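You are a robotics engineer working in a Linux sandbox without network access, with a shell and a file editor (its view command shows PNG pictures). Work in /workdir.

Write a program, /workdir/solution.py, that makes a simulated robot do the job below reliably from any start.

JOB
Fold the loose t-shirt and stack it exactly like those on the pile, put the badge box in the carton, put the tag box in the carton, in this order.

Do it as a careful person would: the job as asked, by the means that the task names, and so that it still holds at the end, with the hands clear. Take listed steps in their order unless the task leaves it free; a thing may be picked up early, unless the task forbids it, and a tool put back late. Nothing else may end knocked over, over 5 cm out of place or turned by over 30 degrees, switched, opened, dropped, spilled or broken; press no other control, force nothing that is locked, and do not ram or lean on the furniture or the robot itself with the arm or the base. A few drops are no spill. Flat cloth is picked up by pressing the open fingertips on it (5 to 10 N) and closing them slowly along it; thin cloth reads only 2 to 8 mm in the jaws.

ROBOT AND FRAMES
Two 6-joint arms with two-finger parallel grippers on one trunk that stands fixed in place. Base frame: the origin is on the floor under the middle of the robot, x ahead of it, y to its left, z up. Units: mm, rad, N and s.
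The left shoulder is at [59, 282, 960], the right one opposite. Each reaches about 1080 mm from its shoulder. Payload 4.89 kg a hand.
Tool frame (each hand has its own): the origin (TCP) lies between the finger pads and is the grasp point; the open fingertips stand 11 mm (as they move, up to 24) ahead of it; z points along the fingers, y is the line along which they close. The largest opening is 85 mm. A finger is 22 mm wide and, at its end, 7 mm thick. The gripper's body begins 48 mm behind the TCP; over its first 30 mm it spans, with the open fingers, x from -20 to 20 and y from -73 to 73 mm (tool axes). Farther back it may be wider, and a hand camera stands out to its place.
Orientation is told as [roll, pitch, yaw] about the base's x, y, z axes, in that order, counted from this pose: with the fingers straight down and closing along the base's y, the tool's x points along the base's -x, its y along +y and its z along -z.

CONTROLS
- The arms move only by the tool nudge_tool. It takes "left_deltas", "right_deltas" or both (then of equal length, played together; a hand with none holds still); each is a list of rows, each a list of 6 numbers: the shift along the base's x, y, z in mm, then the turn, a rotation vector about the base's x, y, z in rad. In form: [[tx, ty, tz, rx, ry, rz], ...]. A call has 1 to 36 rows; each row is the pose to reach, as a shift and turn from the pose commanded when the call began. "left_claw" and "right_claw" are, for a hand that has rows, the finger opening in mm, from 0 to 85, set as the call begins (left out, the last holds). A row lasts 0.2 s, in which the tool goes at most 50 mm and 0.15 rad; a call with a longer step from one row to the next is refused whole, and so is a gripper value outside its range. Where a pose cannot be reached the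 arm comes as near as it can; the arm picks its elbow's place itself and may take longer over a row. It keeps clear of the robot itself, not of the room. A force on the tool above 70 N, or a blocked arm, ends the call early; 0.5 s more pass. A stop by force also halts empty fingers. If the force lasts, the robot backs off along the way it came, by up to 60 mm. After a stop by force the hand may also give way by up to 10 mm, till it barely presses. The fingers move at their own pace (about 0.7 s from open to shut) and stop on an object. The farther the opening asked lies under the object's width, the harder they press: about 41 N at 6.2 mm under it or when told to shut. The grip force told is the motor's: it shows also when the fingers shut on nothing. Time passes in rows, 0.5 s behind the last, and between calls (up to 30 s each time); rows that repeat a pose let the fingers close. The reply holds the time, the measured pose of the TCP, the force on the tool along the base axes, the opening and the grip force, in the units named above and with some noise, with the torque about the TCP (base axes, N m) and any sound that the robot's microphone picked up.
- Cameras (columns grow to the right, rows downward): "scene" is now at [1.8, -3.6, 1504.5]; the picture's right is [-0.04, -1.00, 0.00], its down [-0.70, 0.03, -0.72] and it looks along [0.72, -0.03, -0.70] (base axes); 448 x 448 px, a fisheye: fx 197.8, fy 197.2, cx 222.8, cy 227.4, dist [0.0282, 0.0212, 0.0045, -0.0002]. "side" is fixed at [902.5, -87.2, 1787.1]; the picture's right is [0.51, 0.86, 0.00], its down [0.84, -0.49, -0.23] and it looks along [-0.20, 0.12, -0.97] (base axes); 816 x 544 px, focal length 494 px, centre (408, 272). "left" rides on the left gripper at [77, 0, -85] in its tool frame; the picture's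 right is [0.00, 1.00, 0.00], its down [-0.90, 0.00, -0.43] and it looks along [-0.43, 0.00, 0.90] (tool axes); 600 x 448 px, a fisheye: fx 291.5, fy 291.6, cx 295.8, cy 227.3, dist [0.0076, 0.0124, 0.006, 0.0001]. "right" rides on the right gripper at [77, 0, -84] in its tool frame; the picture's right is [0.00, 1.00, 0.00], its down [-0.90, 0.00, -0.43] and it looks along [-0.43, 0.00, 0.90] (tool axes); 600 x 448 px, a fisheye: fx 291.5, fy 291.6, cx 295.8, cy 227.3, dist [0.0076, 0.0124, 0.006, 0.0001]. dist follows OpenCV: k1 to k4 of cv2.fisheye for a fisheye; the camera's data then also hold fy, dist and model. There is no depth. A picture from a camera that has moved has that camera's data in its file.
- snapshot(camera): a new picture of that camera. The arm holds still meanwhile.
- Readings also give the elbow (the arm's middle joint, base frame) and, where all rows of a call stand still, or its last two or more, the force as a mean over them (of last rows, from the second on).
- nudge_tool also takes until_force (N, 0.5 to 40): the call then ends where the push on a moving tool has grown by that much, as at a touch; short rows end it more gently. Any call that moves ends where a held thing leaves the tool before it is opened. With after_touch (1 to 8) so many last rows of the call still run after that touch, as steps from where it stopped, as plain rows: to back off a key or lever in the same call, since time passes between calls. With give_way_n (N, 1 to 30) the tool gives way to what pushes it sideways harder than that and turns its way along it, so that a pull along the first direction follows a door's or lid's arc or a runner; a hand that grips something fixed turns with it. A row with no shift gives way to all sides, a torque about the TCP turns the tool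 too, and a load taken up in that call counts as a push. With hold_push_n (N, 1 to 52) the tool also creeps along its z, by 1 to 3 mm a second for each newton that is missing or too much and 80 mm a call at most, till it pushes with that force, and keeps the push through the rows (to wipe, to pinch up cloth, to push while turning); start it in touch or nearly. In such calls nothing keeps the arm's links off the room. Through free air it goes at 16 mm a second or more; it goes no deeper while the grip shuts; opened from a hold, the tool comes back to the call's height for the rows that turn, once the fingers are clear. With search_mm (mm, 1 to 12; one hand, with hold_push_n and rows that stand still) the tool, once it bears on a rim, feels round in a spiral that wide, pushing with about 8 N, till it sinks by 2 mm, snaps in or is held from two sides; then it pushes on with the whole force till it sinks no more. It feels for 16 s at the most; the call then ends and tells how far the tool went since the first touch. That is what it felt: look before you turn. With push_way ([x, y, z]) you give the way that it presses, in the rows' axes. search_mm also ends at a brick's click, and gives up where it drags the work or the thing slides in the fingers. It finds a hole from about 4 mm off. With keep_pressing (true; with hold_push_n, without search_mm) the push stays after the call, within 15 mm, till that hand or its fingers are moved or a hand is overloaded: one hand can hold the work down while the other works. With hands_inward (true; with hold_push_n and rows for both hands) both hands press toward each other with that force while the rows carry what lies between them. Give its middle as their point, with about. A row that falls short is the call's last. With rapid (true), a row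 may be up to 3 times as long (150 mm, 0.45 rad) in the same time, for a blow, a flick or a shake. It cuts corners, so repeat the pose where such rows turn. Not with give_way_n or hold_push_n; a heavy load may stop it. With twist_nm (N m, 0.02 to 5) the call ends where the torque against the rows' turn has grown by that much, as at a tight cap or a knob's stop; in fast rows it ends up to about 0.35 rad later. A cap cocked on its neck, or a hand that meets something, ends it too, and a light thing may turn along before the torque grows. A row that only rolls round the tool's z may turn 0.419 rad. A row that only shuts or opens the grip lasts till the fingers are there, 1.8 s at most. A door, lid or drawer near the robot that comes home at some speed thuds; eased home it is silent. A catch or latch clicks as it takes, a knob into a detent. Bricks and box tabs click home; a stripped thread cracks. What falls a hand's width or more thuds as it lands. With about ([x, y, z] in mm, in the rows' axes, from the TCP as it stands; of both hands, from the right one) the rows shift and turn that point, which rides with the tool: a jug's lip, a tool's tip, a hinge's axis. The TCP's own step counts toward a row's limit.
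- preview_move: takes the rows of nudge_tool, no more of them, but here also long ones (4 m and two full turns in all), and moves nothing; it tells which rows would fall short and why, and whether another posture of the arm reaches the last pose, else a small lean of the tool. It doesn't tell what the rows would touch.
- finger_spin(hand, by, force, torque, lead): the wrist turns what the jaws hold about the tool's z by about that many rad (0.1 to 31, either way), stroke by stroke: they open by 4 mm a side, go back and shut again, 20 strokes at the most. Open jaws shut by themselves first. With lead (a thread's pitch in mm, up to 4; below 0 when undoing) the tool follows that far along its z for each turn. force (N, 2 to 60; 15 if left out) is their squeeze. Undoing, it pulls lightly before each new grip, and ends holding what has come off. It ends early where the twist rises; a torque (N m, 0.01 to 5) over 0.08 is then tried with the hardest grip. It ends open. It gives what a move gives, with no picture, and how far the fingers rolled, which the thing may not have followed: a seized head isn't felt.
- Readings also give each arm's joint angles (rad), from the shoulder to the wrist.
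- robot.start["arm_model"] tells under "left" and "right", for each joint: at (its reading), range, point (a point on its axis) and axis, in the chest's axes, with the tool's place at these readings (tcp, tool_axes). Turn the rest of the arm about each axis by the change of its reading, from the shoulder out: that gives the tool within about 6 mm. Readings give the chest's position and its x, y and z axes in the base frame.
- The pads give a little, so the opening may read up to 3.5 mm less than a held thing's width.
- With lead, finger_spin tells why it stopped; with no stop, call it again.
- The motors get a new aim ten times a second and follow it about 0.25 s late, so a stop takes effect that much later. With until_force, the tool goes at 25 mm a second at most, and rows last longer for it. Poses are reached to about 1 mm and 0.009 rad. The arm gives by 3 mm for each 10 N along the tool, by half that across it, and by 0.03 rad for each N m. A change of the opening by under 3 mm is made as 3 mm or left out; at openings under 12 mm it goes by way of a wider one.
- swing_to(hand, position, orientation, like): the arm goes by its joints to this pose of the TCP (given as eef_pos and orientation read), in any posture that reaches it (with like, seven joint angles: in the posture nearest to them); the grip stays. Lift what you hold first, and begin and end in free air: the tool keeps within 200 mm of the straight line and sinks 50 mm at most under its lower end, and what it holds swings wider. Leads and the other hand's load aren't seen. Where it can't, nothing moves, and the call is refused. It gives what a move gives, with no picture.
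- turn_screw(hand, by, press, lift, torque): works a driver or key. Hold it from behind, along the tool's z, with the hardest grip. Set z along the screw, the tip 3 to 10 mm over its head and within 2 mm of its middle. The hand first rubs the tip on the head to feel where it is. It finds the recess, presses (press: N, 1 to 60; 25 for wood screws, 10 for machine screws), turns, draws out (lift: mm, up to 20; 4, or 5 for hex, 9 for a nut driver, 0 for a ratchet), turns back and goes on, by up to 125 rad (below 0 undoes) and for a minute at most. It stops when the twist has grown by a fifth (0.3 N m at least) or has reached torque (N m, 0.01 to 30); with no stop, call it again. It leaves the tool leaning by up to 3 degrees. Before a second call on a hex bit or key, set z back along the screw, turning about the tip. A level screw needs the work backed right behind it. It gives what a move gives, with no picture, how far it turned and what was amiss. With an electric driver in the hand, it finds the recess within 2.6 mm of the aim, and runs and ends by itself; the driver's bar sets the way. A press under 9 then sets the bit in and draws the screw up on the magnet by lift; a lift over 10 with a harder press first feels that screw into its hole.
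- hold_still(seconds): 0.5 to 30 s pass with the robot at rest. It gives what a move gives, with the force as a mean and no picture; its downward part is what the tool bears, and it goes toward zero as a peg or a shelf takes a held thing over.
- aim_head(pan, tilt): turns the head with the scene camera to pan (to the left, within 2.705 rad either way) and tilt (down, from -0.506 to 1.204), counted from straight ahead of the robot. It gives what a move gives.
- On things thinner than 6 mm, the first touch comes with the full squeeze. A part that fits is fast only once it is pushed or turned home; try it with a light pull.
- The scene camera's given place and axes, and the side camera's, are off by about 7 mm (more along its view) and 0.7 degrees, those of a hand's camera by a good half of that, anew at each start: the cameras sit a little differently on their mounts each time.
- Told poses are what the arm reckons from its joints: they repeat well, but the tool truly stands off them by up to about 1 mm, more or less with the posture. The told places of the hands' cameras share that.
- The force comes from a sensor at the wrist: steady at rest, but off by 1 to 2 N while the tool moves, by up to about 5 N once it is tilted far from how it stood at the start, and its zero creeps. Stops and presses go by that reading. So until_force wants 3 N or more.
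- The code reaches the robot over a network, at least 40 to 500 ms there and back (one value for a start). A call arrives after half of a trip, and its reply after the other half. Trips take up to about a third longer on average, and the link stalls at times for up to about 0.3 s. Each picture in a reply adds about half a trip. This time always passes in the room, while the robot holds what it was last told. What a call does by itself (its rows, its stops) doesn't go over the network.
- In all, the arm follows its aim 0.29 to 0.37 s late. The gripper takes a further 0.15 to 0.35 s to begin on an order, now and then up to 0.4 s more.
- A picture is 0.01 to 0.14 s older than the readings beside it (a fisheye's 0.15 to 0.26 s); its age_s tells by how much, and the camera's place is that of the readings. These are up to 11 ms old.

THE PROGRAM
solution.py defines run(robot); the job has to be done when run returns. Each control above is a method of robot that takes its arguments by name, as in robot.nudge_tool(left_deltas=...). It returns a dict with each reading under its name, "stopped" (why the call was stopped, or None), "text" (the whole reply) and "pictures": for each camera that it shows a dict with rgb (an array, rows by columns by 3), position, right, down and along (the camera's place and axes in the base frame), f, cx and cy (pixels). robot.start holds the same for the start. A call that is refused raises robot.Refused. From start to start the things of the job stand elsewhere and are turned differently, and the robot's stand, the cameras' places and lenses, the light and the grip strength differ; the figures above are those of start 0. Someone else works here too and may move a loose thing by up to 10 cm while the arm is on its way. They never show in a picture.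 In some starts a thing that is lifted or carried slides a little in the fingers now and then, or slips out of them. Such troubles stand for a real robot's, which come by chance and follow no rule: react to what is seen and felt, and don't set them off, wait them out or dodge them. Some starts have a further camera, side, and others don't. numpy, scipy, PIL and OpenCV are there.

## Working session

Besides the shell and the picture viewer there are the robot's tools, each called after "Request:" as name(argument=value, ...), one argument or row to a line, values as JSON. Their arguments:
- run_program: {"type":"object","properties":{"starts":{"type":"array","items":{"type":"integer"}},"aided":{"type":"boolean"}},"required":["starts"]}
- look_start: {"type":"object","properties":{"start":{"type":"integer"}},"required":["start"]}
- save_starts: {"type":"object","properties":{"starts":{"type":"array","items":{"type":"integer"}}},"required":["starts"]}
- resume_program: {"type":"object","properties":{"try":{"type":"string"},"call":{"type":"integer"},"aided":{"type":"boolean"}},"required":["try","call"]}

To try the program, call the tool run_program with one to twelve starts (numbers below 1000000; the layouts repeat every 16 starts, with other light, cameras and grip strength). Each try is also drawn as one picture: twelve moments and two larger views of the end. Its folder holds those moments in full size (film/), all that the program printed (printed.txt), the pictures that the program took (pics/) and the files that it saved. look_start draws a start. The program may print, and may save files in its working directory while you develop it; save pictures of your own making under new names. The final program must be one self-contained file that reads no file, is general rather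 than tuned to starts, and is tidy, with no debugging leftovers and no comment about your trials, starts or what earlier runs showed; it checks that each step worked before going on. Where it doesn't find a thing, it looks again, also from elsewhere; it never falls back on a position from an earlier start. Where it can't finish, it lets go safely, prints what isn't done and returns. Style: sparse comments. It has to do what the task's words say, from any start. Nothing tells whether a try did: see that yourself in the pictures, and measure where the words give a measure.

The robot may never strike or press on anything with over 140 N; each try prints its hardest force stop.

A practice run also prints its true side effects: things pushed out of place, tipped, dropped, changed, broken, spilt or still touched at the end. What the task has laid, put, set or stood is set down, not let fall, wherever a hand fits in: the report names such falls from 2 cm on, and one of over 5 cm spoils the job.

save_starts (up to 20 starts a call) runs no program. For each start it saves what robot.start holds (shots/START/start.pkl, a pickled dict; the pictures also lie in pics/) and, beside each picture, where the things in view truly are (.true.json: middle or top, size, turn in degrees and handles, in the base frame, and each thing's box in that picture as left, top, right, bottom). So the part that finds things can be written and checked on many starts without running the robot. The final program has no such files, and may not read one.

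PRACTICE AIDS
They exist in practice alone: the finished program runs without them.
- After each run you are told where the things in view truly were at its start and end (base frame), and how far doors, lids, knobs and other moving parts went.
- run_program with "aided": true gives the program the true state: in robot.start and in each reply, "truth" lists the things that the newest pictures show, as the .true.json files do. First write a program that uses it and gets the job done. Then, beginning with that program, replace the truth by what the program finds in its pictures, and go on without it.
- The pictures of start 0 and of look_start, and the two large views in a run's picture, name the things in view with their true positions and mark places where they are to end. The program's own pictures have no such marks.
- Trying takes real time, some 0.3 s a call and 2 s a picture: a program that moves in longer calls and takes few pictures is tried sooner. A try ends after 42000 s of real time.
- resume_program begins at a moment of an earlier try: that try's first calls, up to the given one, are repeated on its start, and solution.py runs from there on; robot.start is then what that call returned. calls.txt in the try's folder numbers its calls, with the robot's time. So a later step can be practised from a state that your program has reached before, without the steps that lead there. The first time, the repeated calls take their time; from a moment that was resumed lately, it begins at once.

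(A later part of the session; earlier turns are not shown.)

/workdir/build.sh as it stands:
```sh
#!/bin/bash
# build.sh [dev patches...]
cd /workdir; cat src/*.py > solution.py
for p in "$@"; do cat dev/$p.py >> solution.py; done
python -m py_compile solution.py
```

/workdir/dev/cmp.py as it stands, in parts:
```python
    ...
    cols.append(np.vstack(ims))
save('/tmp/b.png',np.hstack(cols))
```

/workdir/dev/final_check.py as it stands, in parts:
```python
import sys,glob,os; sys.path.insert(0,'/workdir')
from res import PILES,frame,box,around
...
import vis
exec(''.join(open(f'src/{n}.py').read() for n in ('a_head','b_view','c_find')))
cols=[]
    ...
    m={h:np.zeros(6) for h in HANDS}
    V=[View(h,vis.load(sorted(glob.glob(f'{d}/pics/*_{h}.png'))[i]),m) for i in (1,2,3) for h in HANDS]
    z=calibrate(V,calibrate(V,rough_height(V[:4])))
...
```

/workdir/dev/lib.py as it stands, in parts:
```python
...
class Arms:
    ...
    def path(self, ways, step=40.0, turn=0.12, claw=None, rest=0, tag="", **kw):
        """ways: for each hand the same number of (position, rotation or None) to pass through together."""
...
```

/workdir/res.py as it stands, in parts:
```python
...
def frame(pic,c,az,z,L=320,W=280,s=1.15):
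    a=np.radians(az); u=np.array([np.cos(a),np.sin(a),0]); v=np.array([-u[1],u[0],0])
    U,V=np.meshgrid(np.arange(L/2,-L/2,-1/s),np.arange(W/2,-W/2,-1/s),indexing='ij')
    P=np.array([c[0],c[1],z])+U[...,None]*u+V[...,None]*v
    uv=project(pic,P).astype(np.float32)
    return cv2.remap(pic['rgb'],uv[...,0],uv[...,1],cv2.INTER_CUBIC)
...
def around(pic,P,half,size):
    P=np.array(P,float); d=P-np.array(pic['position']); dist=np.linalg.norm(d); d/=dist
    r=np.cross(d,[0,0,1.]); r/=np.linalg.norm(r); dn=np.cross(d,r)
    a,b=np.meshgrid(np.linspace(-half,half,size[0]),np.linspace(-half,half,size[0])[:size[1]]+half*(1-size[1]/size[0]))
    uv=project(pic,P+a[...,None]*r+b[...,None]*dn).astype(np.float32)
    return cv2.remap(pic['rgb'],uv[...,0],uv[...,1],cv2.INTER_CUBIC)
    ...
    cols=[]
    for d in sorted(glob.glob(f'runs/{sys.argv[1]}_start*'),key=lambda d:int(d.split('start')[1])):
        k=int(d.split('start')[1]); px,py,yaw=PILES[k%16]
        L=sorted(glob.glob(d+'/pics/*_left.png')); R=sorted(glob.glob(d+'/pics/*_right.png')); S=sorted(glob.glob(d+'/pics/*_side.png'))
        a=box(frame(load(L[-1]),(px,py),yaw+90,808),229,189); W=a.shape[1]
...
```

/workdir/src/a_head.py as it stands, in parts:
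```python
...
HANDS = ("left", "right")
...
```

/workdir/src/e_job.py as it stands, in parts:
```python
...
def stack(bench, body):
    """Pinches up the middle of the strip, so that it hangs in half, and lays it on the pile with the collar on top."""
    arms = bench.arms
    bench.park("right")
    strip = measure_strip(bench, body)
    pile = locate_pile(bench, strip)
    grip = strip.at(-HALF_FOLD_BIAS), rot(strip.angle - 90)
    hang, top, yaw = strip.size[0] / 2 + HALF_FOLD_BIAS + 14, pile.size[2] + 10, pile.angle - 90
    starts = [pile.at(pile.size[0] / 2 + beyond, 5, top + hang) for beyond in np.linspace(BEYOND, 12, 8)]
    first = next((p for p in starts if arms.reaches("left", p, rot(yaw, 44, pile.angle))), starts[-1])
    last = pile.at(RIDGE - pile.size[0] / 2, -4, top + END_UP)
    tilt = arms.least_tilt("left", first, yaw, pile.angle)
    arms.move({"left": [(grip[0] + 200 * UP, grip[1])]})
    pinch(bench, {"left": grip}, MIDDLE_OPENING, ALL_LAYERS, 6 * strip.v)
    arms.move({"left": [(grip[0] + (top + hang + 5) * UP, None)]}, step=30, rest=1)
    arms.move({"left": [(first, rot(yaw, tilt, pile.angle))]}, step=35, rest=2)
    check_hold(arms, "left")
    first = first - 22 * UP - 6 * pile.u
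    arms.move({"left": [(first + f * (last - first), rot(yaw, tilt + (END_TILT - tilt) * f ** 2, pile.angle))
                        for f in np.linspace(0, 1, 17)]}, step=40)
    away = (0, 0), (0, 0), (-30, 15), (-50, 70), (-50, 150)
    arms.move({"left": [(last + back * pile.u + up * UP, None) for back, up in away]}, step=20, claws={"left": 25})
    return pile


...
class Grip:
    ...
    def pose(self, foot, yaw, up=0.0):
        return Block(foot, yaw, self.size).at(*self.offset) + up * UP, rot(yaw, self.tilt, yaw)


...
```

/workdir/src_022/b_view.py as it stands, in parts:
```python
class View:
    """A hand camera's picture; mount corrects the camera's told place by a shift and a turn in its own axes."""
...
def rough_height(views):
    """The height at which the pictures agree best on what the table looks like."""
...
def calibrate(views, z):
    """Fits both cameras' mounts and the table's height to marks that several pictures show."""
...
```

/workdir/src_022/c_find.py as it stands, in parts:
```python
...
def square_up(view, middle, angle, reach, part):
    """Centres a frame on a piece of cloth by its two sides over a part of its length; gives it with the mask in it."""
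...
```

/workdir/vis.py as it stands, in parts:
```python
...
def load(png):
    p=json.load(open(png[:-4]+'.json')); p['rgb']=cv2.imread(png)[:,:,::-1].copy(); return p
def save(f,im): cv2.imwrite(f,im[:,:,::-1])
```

View /tmp/a.png

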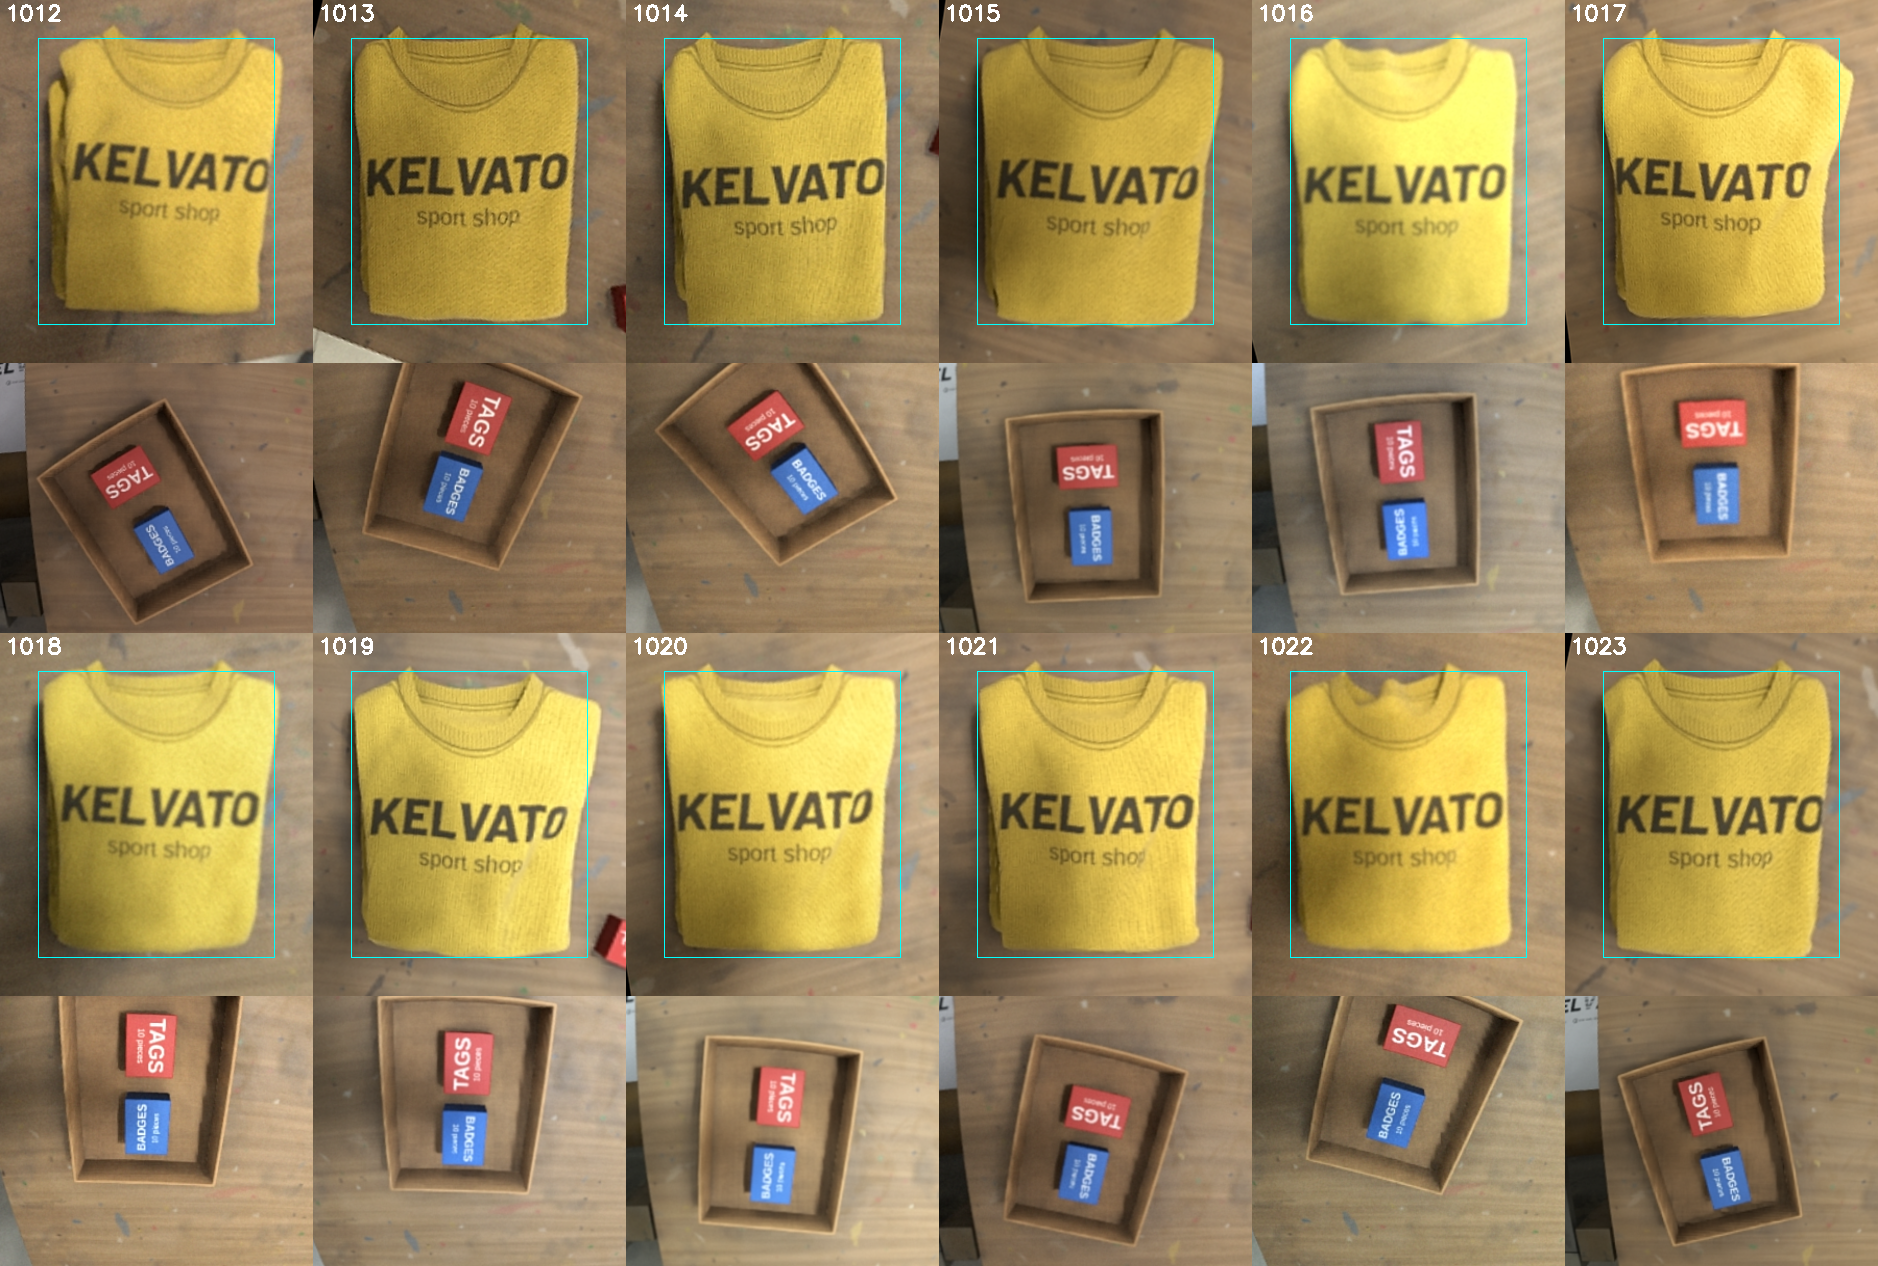

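```bash
cd /workdir && cat > dev/strips.py <<'E'
import sys,glob; sys.path.insert(0,'/workdir')
from res import frame
import vis
exec(''.join(open(f'src/{n}.py').read() for n in ('a_head','b_view','c_find')))
cols=[]
for d in sorted(glob.glob(f'runs/{sys.argv[1]}_start*')):
    k=int(d.split('start')[1]); m={h:np.zeros(6) for h in HANDS}
    V=[View(h,vis.load(sorted(glob.glob(f'{d}/pics/*_{h}.png'))[i]),m) for i in (1,2,3) for h in HANDS]
    calibrate(V,calibrate(V,rough_height(V[:4])))
    v=View('left',vis.load(sorted(glob.glob(d+'/pics/*_left.png'))[4]),m)
    b,mask=square_up(v,np.array([828,110,751.]),0,300,(0.1,0.8))
    L=int(b.size[0]/2); prof=[(int(mask[300:,300+a].argmin()),int(mask[299::-1,300+a].argmin())) for a in (L-35,L-70,100,0,-100,-L+25)]
    print(k,np.round(b.foot[:2]),round(b.angle,1),b.size[:2],prof)
    o,ax=v.pose(); im=frame({**v.picture,'position':o,'right':ax[0],'down':ax[1],'along':ax[2]},(830,110),0,751,L=490,W=250,s=1.1)
    cv2.putText(im,str(k),(5,20),0,0.7,(255,255,255),2); cols.append(im)
vis.save('/tmp/b.png',np.vstack([np.hstack(cols[:6]),np.hstack(cols[6:])]))
E
python dev/strips.py 027; head -c 900 runs/027_start1016/calls.txt; echo; for s in 1016 1017 1018 1021 1022; do echo == $s $(grep -c . runs/027_start$s/calls.txt) $(grep -ci "left the tool" runs/027_start$s/calls.txt); done
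```

```text
1012 [827. 110.] -0.7 [433. 162.] [(93, 82), (90, 81), (86, 76), (82, 81), (77, 74), (67, 67)]
1013 [827. 111.] -0.7 [437. 160.] [(94, 83), (93, 84), (69, 82), (82, 80), (76, 75), (68, 68)]
1014 [827. 113.] -0.6 [445. 160.] [(94, 83), (92, 83), (69, 76), (81, 82), (76, 75), (68, 67)]
1015 [827. 109.] -1.4 [450. 164.] [(100, 87), (98, 88), (72, 86), (84, 83), (78, 77), (77, 69)]
1016 [827. 110.] -1.0 [447. 165.] [(95, 89), (94, 89), (90, 86), (83, 83), (79, 79), (73, 72)]
1017 [826. 110.] -0.9 [440.  160.5] [(90, 92), (94, 89), (79, 85), (82, 83), (75, 74), (71, 65)]
1018 [826. 110.] -0.9 [441. 156.] [(96, 83), (93, 84), (72, 82), (80, 79), (74, 77), (71, 70)]
1019 [827. 108.] -1.6 [443. 163.] [(101, 90), (99, 90), (72, 87), (84, 83), (78, 79), (68, 71)]
1020 [828. 107.] -1.2 [444. 160.] [(101, 82), (95, 83), (72, 83), (82, 81), (76, 75), (72, 67)]
1021 [827. 108.] -0.9 [438. 161.] [(96, 85), (93, 85), (69, 84), (82, 81), (77, 76), (68, 69)]
1022 [826. 110.] -0.7 [440. 160.] [(95, 84), (94, 85), (70, 83), (81, 80), (77, 77), (72, 73)]
1023 [827. 114.] -0.8 [448. 158.] [(92, 81), (90, 82), (69, 76), (81, 81), (76, 75), (69, 66)]
1 2.4 s nudge_tool
2 2.8 s snapshot
3 3.2 s snapshot
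4 6.2 s nudge_tool
5 6.5 s snapshot
6 7.0 s snapshot
7 10.9 s nudge_tool
8 11.2 s snapshot
9 11.7 s snapshot
10 16.2 s snapshot
11 20.4 s nudge_tool
12 20.7 s snapshot
13 22.9 s nudge_tool
14 24.9 s nudge_tool
15 31.0 s nudge_tool
16 36.8 s nudge_tool
17 40.6 s nudge_tool
18 43.8 s nudge_tool
19 47.7 s nudge_tool
20 48.0 s snapshot
21 49.3 s nudge_tool
22 50.9 s nudge_tool
23 51.2 s snapshot
24 54.5 s nudge_tool
25 54.8 s snapshot
26 56.9 s nudge_tool
27 57.2 s snapshot
28 61.6 s nudge_tool
29 64.5 s nudge_tool
30 64.8 s snapshot
31 67.0 s nudge_tool
32 71.4 s nudge_tool
33 74.5 s nudge_tool
34 78.5 s nudge_tool
35 82.8 s nudge_tool
36 86.5 s nudge_tool
37 90.0 s nudge_tool
38 94.0 s nudge_tool
39 95.3 s nudge_tool
40 97.6 s nudge_tool
41 101.5 s nudge_tool
42 103.8 s nudge_tool
43 105.1 s nudge_tool
44 109.1 s nudge_tool
45 110.4 s nu
== 1016 142 0
== 1017 127 0
== 1018 127 0
== 1021 125 0
== 1022 127 0
```

View /tmp/b.png

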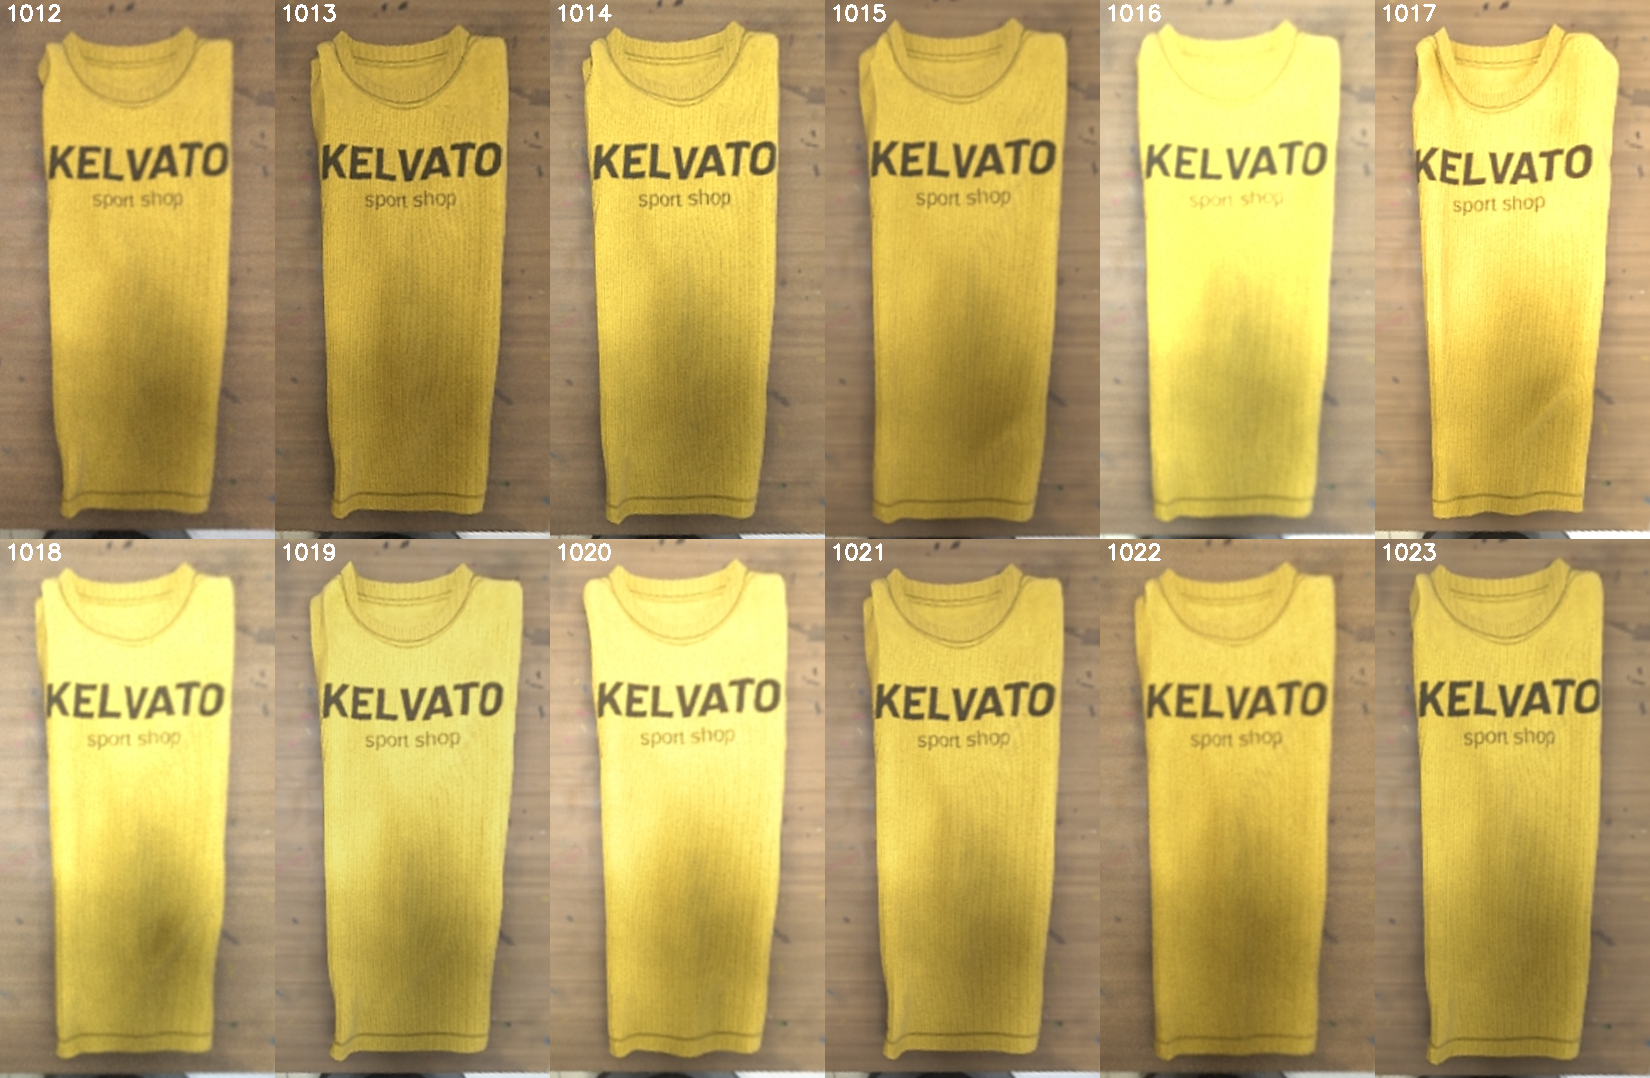

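```bash
cd /workdir && sed -i 's/pile.size\[0\] \/ 2 + beyond, 5, top + hang/pile.size[0] \/ 2 + beyond, 7, top + hang/' src/e_job.py && ./build.sh && diff solution_027.py solution.py; cp solution.py solution_028.py
```

```text
656c656
<     starts = [pile.at(pile.size[0] / 2 + beyond, 5, top + hang) for beyond in np.linspace(BEYOND, 12, 8)]
---
>     starts = [pile.at(pile.size[0] / 2 + beyond, 7, top + hang) for beyond in np.linspace(BEYOND, 12, 8)]
```

Request:
run_program(
  starts=[1024,1025,1026,1027,1028,1029,1030,1031,1032,1033,1034,1035],
)

```text
start 1024: the program ran to its end; ended at 236 s after 118 calls; force stops 0; side effects: none; picture: runs/028_start1024/film.png
truly, at the start (base frame, mm): yellow t-shirt middle [841.0, 99.0, 747.0], its own corners (two of the hem, then the upper outer ends) [[610.0, 265.0, 747.0], [610.0, -68.0, 747.0], [956.0, -154.0, 748.0], [956.0, 351.0, 748.0]], the middle of its top edge [1044.0, 99.0, 747.0], 100% lying open; badge box middle [781.0, -135.0, 758.0], turned -101.0 degrees; order carton top [955.0, -259.0, 749.0], turned -74.0 degrees; tag box middle [714.0, 332.0, 758.0], turned -65.0 degrees; folded yellow t-shirt middle [769.0, 498.0, 776.0], turned -104.0 degrees; folded yellow t-shirt middle [767.0, 500.0, 755.0], turned -107.0 degrees
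truly, at the end (base frame, mm): yellow t-shirt middle [766.0, 496.0, 799.0], its own corners (two of the hem, then the upper outer ends) [[833.0, 491.0, 791.0], [831.0, 484.0, 795.0], [829.0, 520.0, 797.0], [802.0, 418.0, 801.0]], the middle of its top edge [875.0, 475.0, 788.0], 26% lying open; badge box middle [984.0, -251.0, 762.0], turned -164.0 degrees; order carton top [956.0, -259.0, 749.0], turned -74.0 degrees; tag box middle [916.0, -270.0, 762.0], turned -74.0 degrees; folded yellow t-shirt middle [769.0, 498.0, 776.0], turned -104.0 degrees; folded yellow t-shirt middle [767.0, 500.0, 755.0], turned -107.0 degrees
not done: the folded shirt lies on the pile, but not square with it

start 1025: the program ran to its end; ended at 263 s after 117 calls; force stops 0; side effects: none; picture: runs/028_start1025/film.png
truly, at the start (base frame, mm): yellow t-shirt middle [841.0, 99.0, 747.0], its own corners (two of the hem, then the upper outer ends) [[610.0, 265.0, 747.0], [610.0, -68.0, 747.0], [956.0, -154.0, 748.0], [956.0, 351.0, 748.0]], the middle of its top edge [1044.0, 99.0, 747.0], 100% lying open; badge box middle [713.0, -109.0, 758.0], turned -100.0 degrees; order carton top [953.0, -320.0, 749.0], turned -97.0 degrees; tag box middle [694.0, 301.0, 758.0], turned -111.0 degrees
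truly, at the end (base frame, mm): yellow t-shirt middle [912.0, 502.0, 799.0], its own corners (two of the hem, then the upper outer ends) [[981.0, 485.0, 792.0], [978.0, 481.0, 797.0], [995.0, 536.0, 796.0], [955.0, 431.0, 801.0]], the middle of its top edge [1029.0, 483.0, 786.0], 28% lying open; badge box middle [988.0, -322.0, 762.0], turned 173.0 degrees; order carton top [953.0, -320.0, 749.0], turned -97.0 degrees; tag box middle [916.0, -313.0, 762.0], turned 173.0 degrees; folded yellow t-shirt middle [912.0, 499.0, 776.0], turned -106.0 degrees; folded yellow t-shirt middle [910.0, 502.0, 755.0], turned -108.0 degrees; carton middle [953.0, -320.0, 767.0], turned -97.0 degrees

start 1026: the program ran to its end; ended at 270 s after 127 calls; force stops 0; side effects: none; picture: runs/028_start1026/film.png
truly, at the start (base frame, mm): yellow t-shirt middle [841.0, 99.0, 747.0], its own corners (two of the hem, then the upper outer ends) [[610.0, 265.0, 747.0], [610.0, -68.0, 747.0], [956.0, -154.0, 748.0], [956.0, 351.0, 748.0]], the middle of its top edge [1044.0, 99.0, 747.0], 100% lying open; badge box middle [679.0, -129.0, 758.0], turned -78.0 degrees; order carton top [959.0, -283.0, 749.0], turned -119.0 degrees; tag box middle [778.0, 381.0, 758.0], turned -79.0 degrees; carton middle [959.0, -283.0, 767.0], turned -119.0 degrees
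truly, at the end (base frame, mm): yellow t-shirt middle [959.0, 509.0, 799.0], its own corners (two of the hem, then the upper outer ends) [[1039.0, 517.0, 793.0], [1032.0, 529.0, 802.0], [1008.0, 564.0, 800.0], [1013.0, 446.0, 802.0]], the middle of its top edge [1073.0, 508.0, 788.0], 26% lying open; badge box middle [986.0, -297.0, 762.0], turned -29.0 degrees; order carton top [960.0, -283.0, 749.0], turned -119.0 degrees; tag box middle [923.0, -261.0, 762.0], turned -119.0 degrees; folded yellow t-shirt middle [964.0, 514.0, 776.0], turned -88.0 degrees

start 1027: the program ran to its end; ended at 238 s after 116 calls; force stops 0; side effects: none; picture: runs/028_start1027/film.png
truly, at the start (base frame, mm): yellow t-shirt middle [841.0, 99.0, 747.0], its own corners (two of the hem, then the upper outer ends) [[610.0, 265.0, 747.0], [610.0, -68.0, 747.0], [956.0, -154.0, 748.0], [956.0, 351.0, 748.0]], the middle of its top edge [1044.0, 99.0, 747.0], 100% lying open; badge box middle [742.0, -192.0, 758.0], turned -100.0 degrees; order carton top [882.0, -335.0, 749.0], turned -119.0 degrees; tag box middle [669.0, 331.0, 758.0], turned -75.0 degrees; carton middle [882.0, -335.0, 767.0], turned -119.0 degrees; folded yellow t-shirt middle [881.0, 532.0, 776.0], turned -106.0 degrees
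truly, at the end (base frame, mm): yellow t-shirt middle [877.0, 538.0, 799.0], its own corners (two of the hem, then the upper outer ends) [[952.0, 553.0, 793.0], [944.0, 540.0, 799.0], [939.0, 554.0, 800.0], [913.0, 460.0, 796.0]], the middle of its top edge [992.0, 508.0, 788.0], 28% lying open; badge box middle [915.0, -350.0, 762.0], turned 152.0 degrees; order carton top [883.0, -335.0, 749.0], turned -119.0 degrees; tag box middle [851.0, -316.0, 762.0], turned -28.0 degrees; folded yellow t-shirt middle [881.0, 532.0, 776.0], turned -106.0 degrees; carton middle [883.0, -335.0, 767.0], turned -119.0 degrees; folded yellow t-shirt middle [880.0, 536.0, 755.0], turned -109.0 degrees

start 1028: the program ran to its end; ended at 238 s after 127 calls; force stops 0; side effects: none; picture: runs/028_start1028/film.png
truly, at the start (base frame, mm): yellow t-shirt middle [841.0, 99.0, 747.0], its own corners (two of the hem, then the upper outer ends) [[610.0, 266.0, 747.0], [610.0, -67.0, 747.0], [956.0, -153.0, 748.0], [956.0, 351.0, 748.0]], the middle of its top edge [1044.0, 99.0, 747.0], 100% lying open; badge box middle [725.0, -143.0, 758.0], turned -99.0 degrees; order carton top [892.0, -335.0, 749.0], turned -60.0 degrees; tag box middle [824.0, 316.0, 758.0], turned -97.0 degrees; folded yellow t-shirt middle [774.0, 520.0, 776.0], turned -100.0 degrees; folded yellow t-shirt middle [772.0, 520.0, 755.0], turned -103.0 degrees; carton middle [892.0, -335.0, 767.0], turned -60.0 degrees
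truly, at the end (base frame, mm): yellow t-shirt middle [770.0, 523.0, 799.0], its own corners (two of the hem, then the upper outer ends) [[840.0, 526.0, 794.0], [839.0, 525.0, 800.0], [844.0, 554.0, 799.0], [820.0, 454.0, 800.0]], the middle of its top edge [884.0, 502.0, 788.0], 27% lying open; badge box middle [923.0, -317.0, 762.0], turned -149.0 degrees; order carton top [892.0, -335.0, 749.0], turned -60.0 degrees; tag box middle [862.0, -352.0, 762.0], turned -150.0 degrees; folded yellow t-shirt middle [774.0, 520.0, 776.0], turned -100.0 degrees; folded yellow t-shirt middle [772.0, 520.0, 755.0], turned -103.0 degrees; carton middle [892.0, -335.0, 767.0], turned -60.0 degrees

start 1029: the program ran to its end; ended at 240 s after 118 calls; force stops 0; side effects: none; picture: runs/028_start1029/film.png
truly, at the start (base frame, mm): yellow t-shirt middle [841.0, 99.0, 747.0], its own corners (two of the hem, then the upper outer ends) [[610.0, 265.0, 747.0], [610.0, -68.0, 747.0], [956.0, -154.0, 748.0], [956.0, 351.0, 748.0]], the middle of its top edge [1044.0, 99.0, 747.0], 100% lying open; badge box middle [807.0, -151.0, 758.0], turned -84.0 degrees; order carton top [954.0, -313.0, 749.0], turned -110.0 degrees; tag box middle [722.0, 304.0, 758.0], turned -60.0 degrees; carton middle [954.0, -313.0, 767.0], turned -110.0 degrees
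truly, at the end (base frame, mm): yellow t-shirt middle [764.0, 504.0, 800.0], its own corners (two of the hem, then the upper outer ends) [[825.0, 531.0, 789.0], [829.0, 538.0, 793.0], [811.0, 574.0, 795.0], [838.0, 461.0, 800.0]], the middle of its top edge [871.0, 552.0, 788.0], 27% lying open; badge box middle [981.0, -322.0, 762.0], turned -20.0 degrees; order carton top [954.0, -313.0, 749.0], turned -110.0 degrees; tag box middle [920.0, -301.0, 762.0], turned 160.0 degrees; folded yellow t-shirt middle [770.0, 505.0, 776.0], turned -69.0 degrees; folded yellow t-shirt middle [768.0, 510.0, 755.0], turned -72.0 degrees

start 1030: the program ran to its end; ended at 242 s after 118 calls; force stops 0; side effects: none; picture: runs/028_start1030/film.png
truly, at the start (base frame, mm): yellow t-shirt middle [841.0, 99.0, 747.0], its own corners (two of the hem, then the upper outer ends) [[610.0, 265.0, 747.0], [610.0, -68.0, 747.0], [956.0, -154.0, 748.0], [956.0, 351.0, 748.0]], the middle of its top edge [1044.0, 99.0, 747.0], 100% lying open; badge box middle [801.0, -201.0, 758.0], turned -69.0 degrees; order carton top [965.0, -288.0, 749.0], turned -54.0 degrees; tag box middle [846.0, 347.0, 758.0], turned -110.0 degrees
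truly, at the end (base frame, mm): yellow t-shirt middle [795.0, 523.0, 799.0], its own corners (two of the hem, then the upper outer ends) [[865.0, 533.0, 789.0], [868.0, 537.0, 796.0], [860.0, 576.0, 798.0], [858.0, 467.0, 803.0]], the middle of its top edge [909.0, 529.0, 788.0], 27% lying open; badge box middle [991.0, -268.0, 762.0], turned 36.0 degrees; order carton top [965.0, -288.0, 749.0], turned -54.0 degrees; tag box middle [934.0, -310.0, 762.0], turned -144.0 degrees; folded yellow t-shirt middle [800.0, 522.0, 776.0], turned -87.0 degrees; folded yellow t-shirt middle [800.0, 527.0, 755.0], turned -89.0 degrees

start 1031: the program ran to its end; ended at 273 s after 116 calls; force stops 0; side effects: none; picture: runs/028_start1031/film.png
truly, at the start (base frame, mm): yellow t-shirt middle [841.0, 99.0, 747.0], its own corners (two of the hem, then the upper outer ends) [[610.0, 265.0, 747.0], [610.0, -68.0, 747.0], [956.0, -154.0, 748.0], [956.0, 351.0, 748.0]], the middle of its top edge [1044.0, 99.0, 747.0], 100% lying open; badge box middle [767.0, -172.0, 758.0], turned -82.0 degrees; order carton top [851.0, -328.0, 749.0], turned -87.0 degrees; tag box middle [780.0, 320.0, 758.0], turned -92.0 degrees; folded yellow t-shirt middle [939.0, 501.0, 776.0], turned -74.0 degrees; folded yellow t-shirt middle [937.0, 510.0, 755.0], turned -77.0 degrees; carton middle [851.0, -328.0, 767.0], turned -87.0 degrees
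truly, at the end (base frame, mm): yellow t-shirt middle [937.0, 498.0, 799.0], its own corners (two of the hem, then the upper outer ends) [[1011.0, 527.0, 796.0], [1003.0, 528.0, 801.0], [986.0, 563.0, 797.0], [1008.0, 457.0, 800.0]], the middle of its top edge [1043.0, 531.0, 788.0], 27% lying open; badge box middle [885.0, -324.0, 762.0], turned 3.0 degrees; order carton top [852.0, -328.0, 749.0], turned -87.0 degrees; tag box middle [819.0, -328.0, 762.0], turned 3.0 degrees; carton middle [852.0, -328.0, 767.0], turned -87.0 degrees; folded yellow t-shirt middle [939.0, 501.0, 776.0], turned -74.0 degrees; folded yellow t-shirt middle [937.0, 510.0, 755.0], turned -77.0 degrees

start 1032: the program ran to its end; ended at 248 s after 116 calls; force stops 0; side effects: none; picture: runs/028_start1032/film.png
truly, at the start (base frame, mm): yellow t-shirt middle [841.0, 99.0, 747.0], its own corners (two of the hem, then the upper outer ends) [[610.0, 265.0, 747.0], [610.0, -68.0, 747.0], [956.0, -154.0, 748.0], [956.0, 351.0, 748.0]], the middle of its top edge [1044.0, 99.0, 747.0], 100% lying open; badge box middle [857.0, -179.0, 758.0], turned -94.0 degrees; order carton top [913.0, -331.0, 749.0], turned -85.0 degrees; tag box middle [747.0, 311.0, 758.0], turned -125.0 degrees; carton middle [913.0, -331.0, 767.0], turned -85.0 degrees
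truly, at the end (base frame, mm): yellow t-shirt middle [967.0, 484.0, 799.0], its own corners (two of the hem, then the upper outer ends) [[1039.0, 458.0, 791.0], [1040.0, 466.0, 800.0], [1039.0, 506.0, 797.0], [1010.0, 414.0, 800.0]], the middle of its top edge [1070.0, 447.0, 788.0], 28% lying open; badge box middle [946.0, -326.0, 762.0], turned -175.0 degrees; order carton top [913.0, -331.0, 749.0], turned -85.0 degrees; tag box middle [873.0, -332.0, 762.0], turned 5.0 degrees; carton middle [913.0, -331.0, 767.0], turned -85.0 degrees; folded yellow t-shirt middle [972.0, 482.0, 776.0], turned -111.0 degrees

start 1033: the program ran to its end; ended at 243 s after 118 calls; force stops 0; side effects: none; picture: runs/028_start1033/film.png
truly, at the start (base frame, mm): yellow t-shirt middle [841.0, 99.0, 747.0], its own corners (two of the hem, then the upper outer ends) [[610.0, 265.0, 747.0], [610.0, -68.0, 747.0], [956.0, -154.0, 748.0], [956.0, 351.0, 748.0]], the middle of its top edge [1044.0, 99.0, 747.0], 100% lying open; badge box middle [773.0, -164.0, 758.0], turned -74.0 degrees; order carton top [961.0, -299.0, 749.0], turned -88.0 degrees; tag box middle [755.0, 325.0, 758.0], turned -89.0 degrees; folded yellow t-shirt middle [878.0, 503.0, 776.0], turned -105.0 degrees; folded yellow t-shirt middle [876.0, 506.0, 755.0], turned -108.0 degrees; carton middle [961.0, -299.0, 767.0], turned -88.0 degrees
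truly, at the end (base frame, mm): yellow t-shirt middle [872.0, 505.0, 799.0], its own corners (two of the hem, then the upper outer ends) [[952.0, 488.0, 793.0], [951.0, 491.0, 800.0], [931.0, 533.0, 795.0], [904.0, 429.0, 800.0]], the middle of its top edge [984.0, 476.0, 788.0], 27% lying open; badge box middle [990.0, -296.0, 762.0], turned 3.0 degrees; order carton top [961.0, -299.0, 749.0], turned -88.0 degrees; tag box middle [919.0, -300.0, 762.0], turned -88.0 degrees; folded yellow t-shirt middle [878.0, 503.0, 776.0], turned -105.0 degrees; folded yellow t-shirt middle [876.0, 506.0, 755.0], turned -108.0 degrees

start 1034: the program ran to its end; ended at 226 s after 118 calls; force stops 0; side effects: none; picture: runs/028_start1034/film.png
truly, at the start (base frame, mm): yellow t-shirt middle [841.0, 99.0, 747.0], its own corners (two of the hem, then the upper outer ends) [[610.0, 265.0, 747.0], [610.0, -68.0, 747.0], [956.0, -154.0, 748.0], [956.0, 351.0, 748.0]], the middle of its top edge [1044.0, 99.0, 747.0], 100% lying open; badge box middle [853.0, -163.0, 758.0], turned -106.0 degrees; order carton top [958.0, -293.0, 749.0], turned -92.0 degrees; tag box middle [736.0, 347.0, 758.0], turned -58.0 degrees; folded yellow t-shirt middle [887.0, 528.0, 776.0], turned -98.0 degrees; folded yellow t-shirt middle [885.0, 525.0, 755.0], turned -101.0 degrees
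truly, at the end (base frame, mm): yellow t-shirt middle [882.0, 532.0, 799.0], its own corners (two of the hem, then the upper outer ends) [[954.0, 528.0, 791.0], [956.0, 535.0, 798.0], [951.0, 579.0, 797.0], [933.0, 468.0, 799.0]], the middle of its top edge [998.0, 524.0, 788.0], 28% lying open; badge box middle [994.0, -292.0, 762.0], turned 179.0 degrees; order carton top [959.0, -293.0, 749.0], turned -92.0 degrees; tag box middle [924.0, -290.0, 762.0], turned -2.0 degrees; folded yellow t-shirt middle [887.0, 528.0, 776.0], turned -98.0 degrees; folded yellow t-shirt middle [885.0, 525.0, 755.0], turned -101.0 degrees

start 1035: the program ran to its end; ended at 241 s after 127 calls; force stops 0; side effects: none; picture: runs/028_start1035/film.png
truly, at the start (base frame, mm): yellow t-shirt middle [841.0, 99.0, 747.0], its own corners (two of the hem, then the upper outer ends) [[610.0, 265.0, 747.0], [610.0, -68.0, 747.0], [956.0, -154.0, 748.0], [956.0, 351.0, 748.0]], the middle of its top edge [1044.0, 99.0, 747.0], 100% lying open; badge box middle [761.0, -112.0, 758.0], turned -86.0 degrees; order carton top [946.0, -258.0, 749.0], turned -93.0 degrees; tag box middle [710.0, 345.0, 758.0], turned -109.0 degrees
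truly, at the end (base frame, mm): yellow t-shirt middle [812.0, 511.0, 799.0], its own corners (two of the hem, then the upper outer ends) [[891.0, 529.0, 792.0], [885.0, 535.0, 801.0], [871.0, 563.0, 800.0], [870.0, 456.0, 799.0]], the middle of its top edge [925.0, 527.0, 788.0], 27% lying open; badge box middle [974.0, -258.0, 762.0], turned -3.0 degrees; order carton top [946.0, -258.0, 749.0], turned -93.0 degrees; tag box middle [910.0, -256.0, 762.0], turned 177.0 degrees; folded yellow t-shirt middle [816.0, 511.0, 776.0], turned -85.0 degrees; folded yellow t-shirt middle [816.0, 517.0, 755.0], turned -88.0 degrees
```

```bash
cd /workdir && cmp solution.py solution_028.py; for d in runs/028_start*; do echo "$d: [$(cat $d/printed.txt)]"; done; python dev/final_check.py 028
```

```text
runs/028_start1024: [not done: the folded shirt lies on the pile, but not square with it]
runs/028_start1025: []
runs/028_start1026: []
runs/028_start1027: []
runs/028_start1028: []
runs/028_start1029: []
runs/028_start1030: []
runs/028_start1031: []
runs/028_start1032: []
runs/028_start1033: []
runs/028_start1034: []
runs/028_start1035: []
1024 pile [221.0, 184.0, 35.0] new [227.0, 170.0, 67.0] off [6.0, 0.0] turn -2.8
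1025 pile [220.0, 182.0, 36.0] new [230.0, 169.0, 64.0] off [7.0, 5.0] turn 1.8
1026 pile [220.0, 183.0, 39.0] new [222.0, 173.0, 71.0] off [3.0, -2.0] turn -3.0
1027 pile [220.0, 183.0, 36.0] new [224.0, 169.0, 69.0] off [6.0, 3.0] turn 0.2
1028 pile [221.0, 184.0, 37.0] new [230.0, 173.0, 67.0] off [4.0, 1.0] turn -0.7
1029 pile [220.0, 183.0, 37.0] new [227.0, 165.0, 70.0] off [4.0, 3.0] turn -0.9
1030 pile [220.0, 184.0, 39.0] new [228.0, 171.0, 69.0] off [4.0, 2.0] turn -1.4
1031 pile [220.0, 183.0, 32.0] new [226.0, 173.0, 61.0] off [5.0, -0.0] turn -1.8
1032 pile [222.0, 182.0, 38.0] new [224.0, 171.0, 68.0] off [3.0, 1.0] turn 0.3
1033 pile [220.0, 183.0, 37.0] new [229.0, 168.0, 67.0] off [4.0, 2.0] turn -0.9
1034 pile [220.0, 183.0, 35.0] new [228.0, 168.0, 66.0] off [4.0, 6.0] turn 2.0
1035 pile [222.0, 185.0, 37.0] new [228.0, 175.0, 67.0] off [5.0, 0.0] turn -0.5
```

View /tmp/a.png

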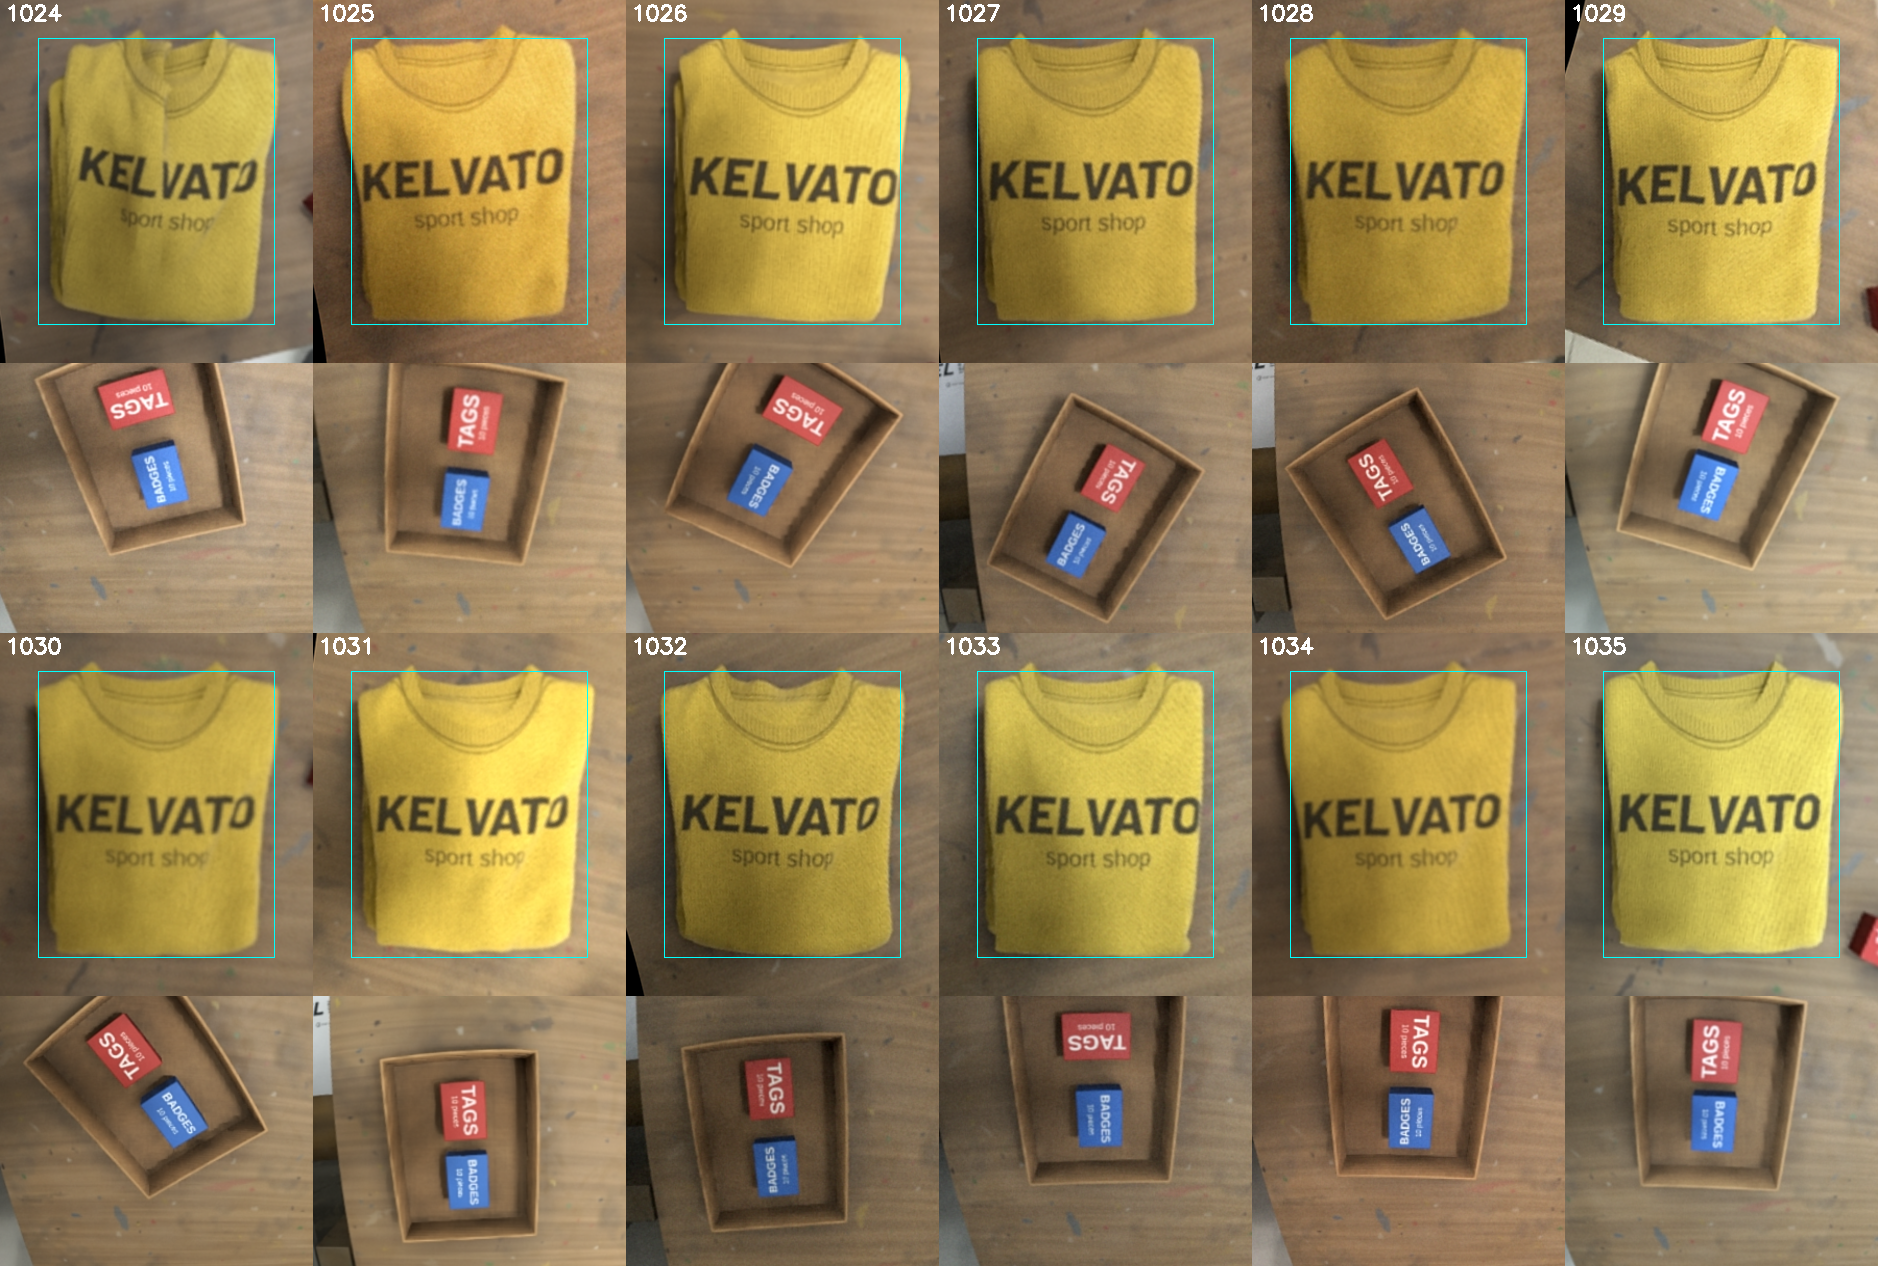

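```bash
cd /workdir; sed -n 26,56p runs/028_start1024/calls.txt | tr '\n' ';'; echo; sed -n 26,56p runs/027_start1022/calls.txt | tr '\n' ';'; echo; ls runs/028_start1024/pics | grep png | sed -n 10,24p | tr '\n' ' '
```

```text
26 52.8 s nudge_tool;27 52.9 s snapshot;28 57.0 s nudge_tool;29 59.7 s nudge_tool;30 59.9 s snapshot;31 61.9 s nudge_tool;32 64.9 s nudge_tool;33 67.9 s nudge_tool;34 71.2 s nudge_tool;35 75.5 s nudge_tool;36 79.3 s nudge_tool;37 82.7 s nudge_tool;38 86.3 s nudge_tool;39 87.5 s nudge_tool;40 88.7 s nudge_tool;41 92.3 s nudge_tool;42 93.5 s nudge_tool;43 94.7 s nudge_tool;44 98.3 s nudge_tool;45 99.6 s nudge_tool;46 101.4 s nudge_tool;47 105.0 s nudge_tool;48 107.1 s nudge_tool;49 110.3 s nudge_tool;50 110.5 s snapshot;51 112.5 s nudge_tool;52 112.7 s snapshot;53 117.7 s nudge_tool;54 120.7 s nudge_tool;55 120.9 s snapshot;56 125.3 s nudge_tool;
26 51.2 s nudge_tool;27 51.3 s snapshot;28 54.4 s nudge_tool;29 56.1 s nudge_tool;30 56.2 s snapshot;31 58.0 s nudge_tool;32 61.2 s nudge_tool;33 64.1 s nudge_tool;34 68.0 s nudge_tool;35 72.1 s nudge_tool;36 75.7 s nudge_tool;37 79.0 s nudge_tool;38 82.7 s nudge_tool;39 83.8 s nudge_tool;40 84.9 s nudge_tool;41 88.6 s nudge_tool;42 89.7 s nudge_tool;43 90.9 s nudge_tool;44 94.5 s nudge_tool;45 95.7 s nudge_tool;46 96.6 s nudge_tool;47 100.2 s nudge_tool;48 101.4 s nudge_tool;49 105.1 s nudge_tool;50 105.2 s snapshot;51 106.9 s nudge_tool;52 107.0 s snapshot;53 112.0 s nudge_tool;54 114.9 s nudge_tool;55 115.0 s snapshot;56 119.3 s nudge_tool;
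010_right.png 011_scene.png 013_scene.png 024_scene.png 027_left.png 030_left.png 032_left.png 036_scene.png 063_left.png 065_left.png 069_right.png 072_left.png 076_right.png 078_right.png 084_right.png 
```

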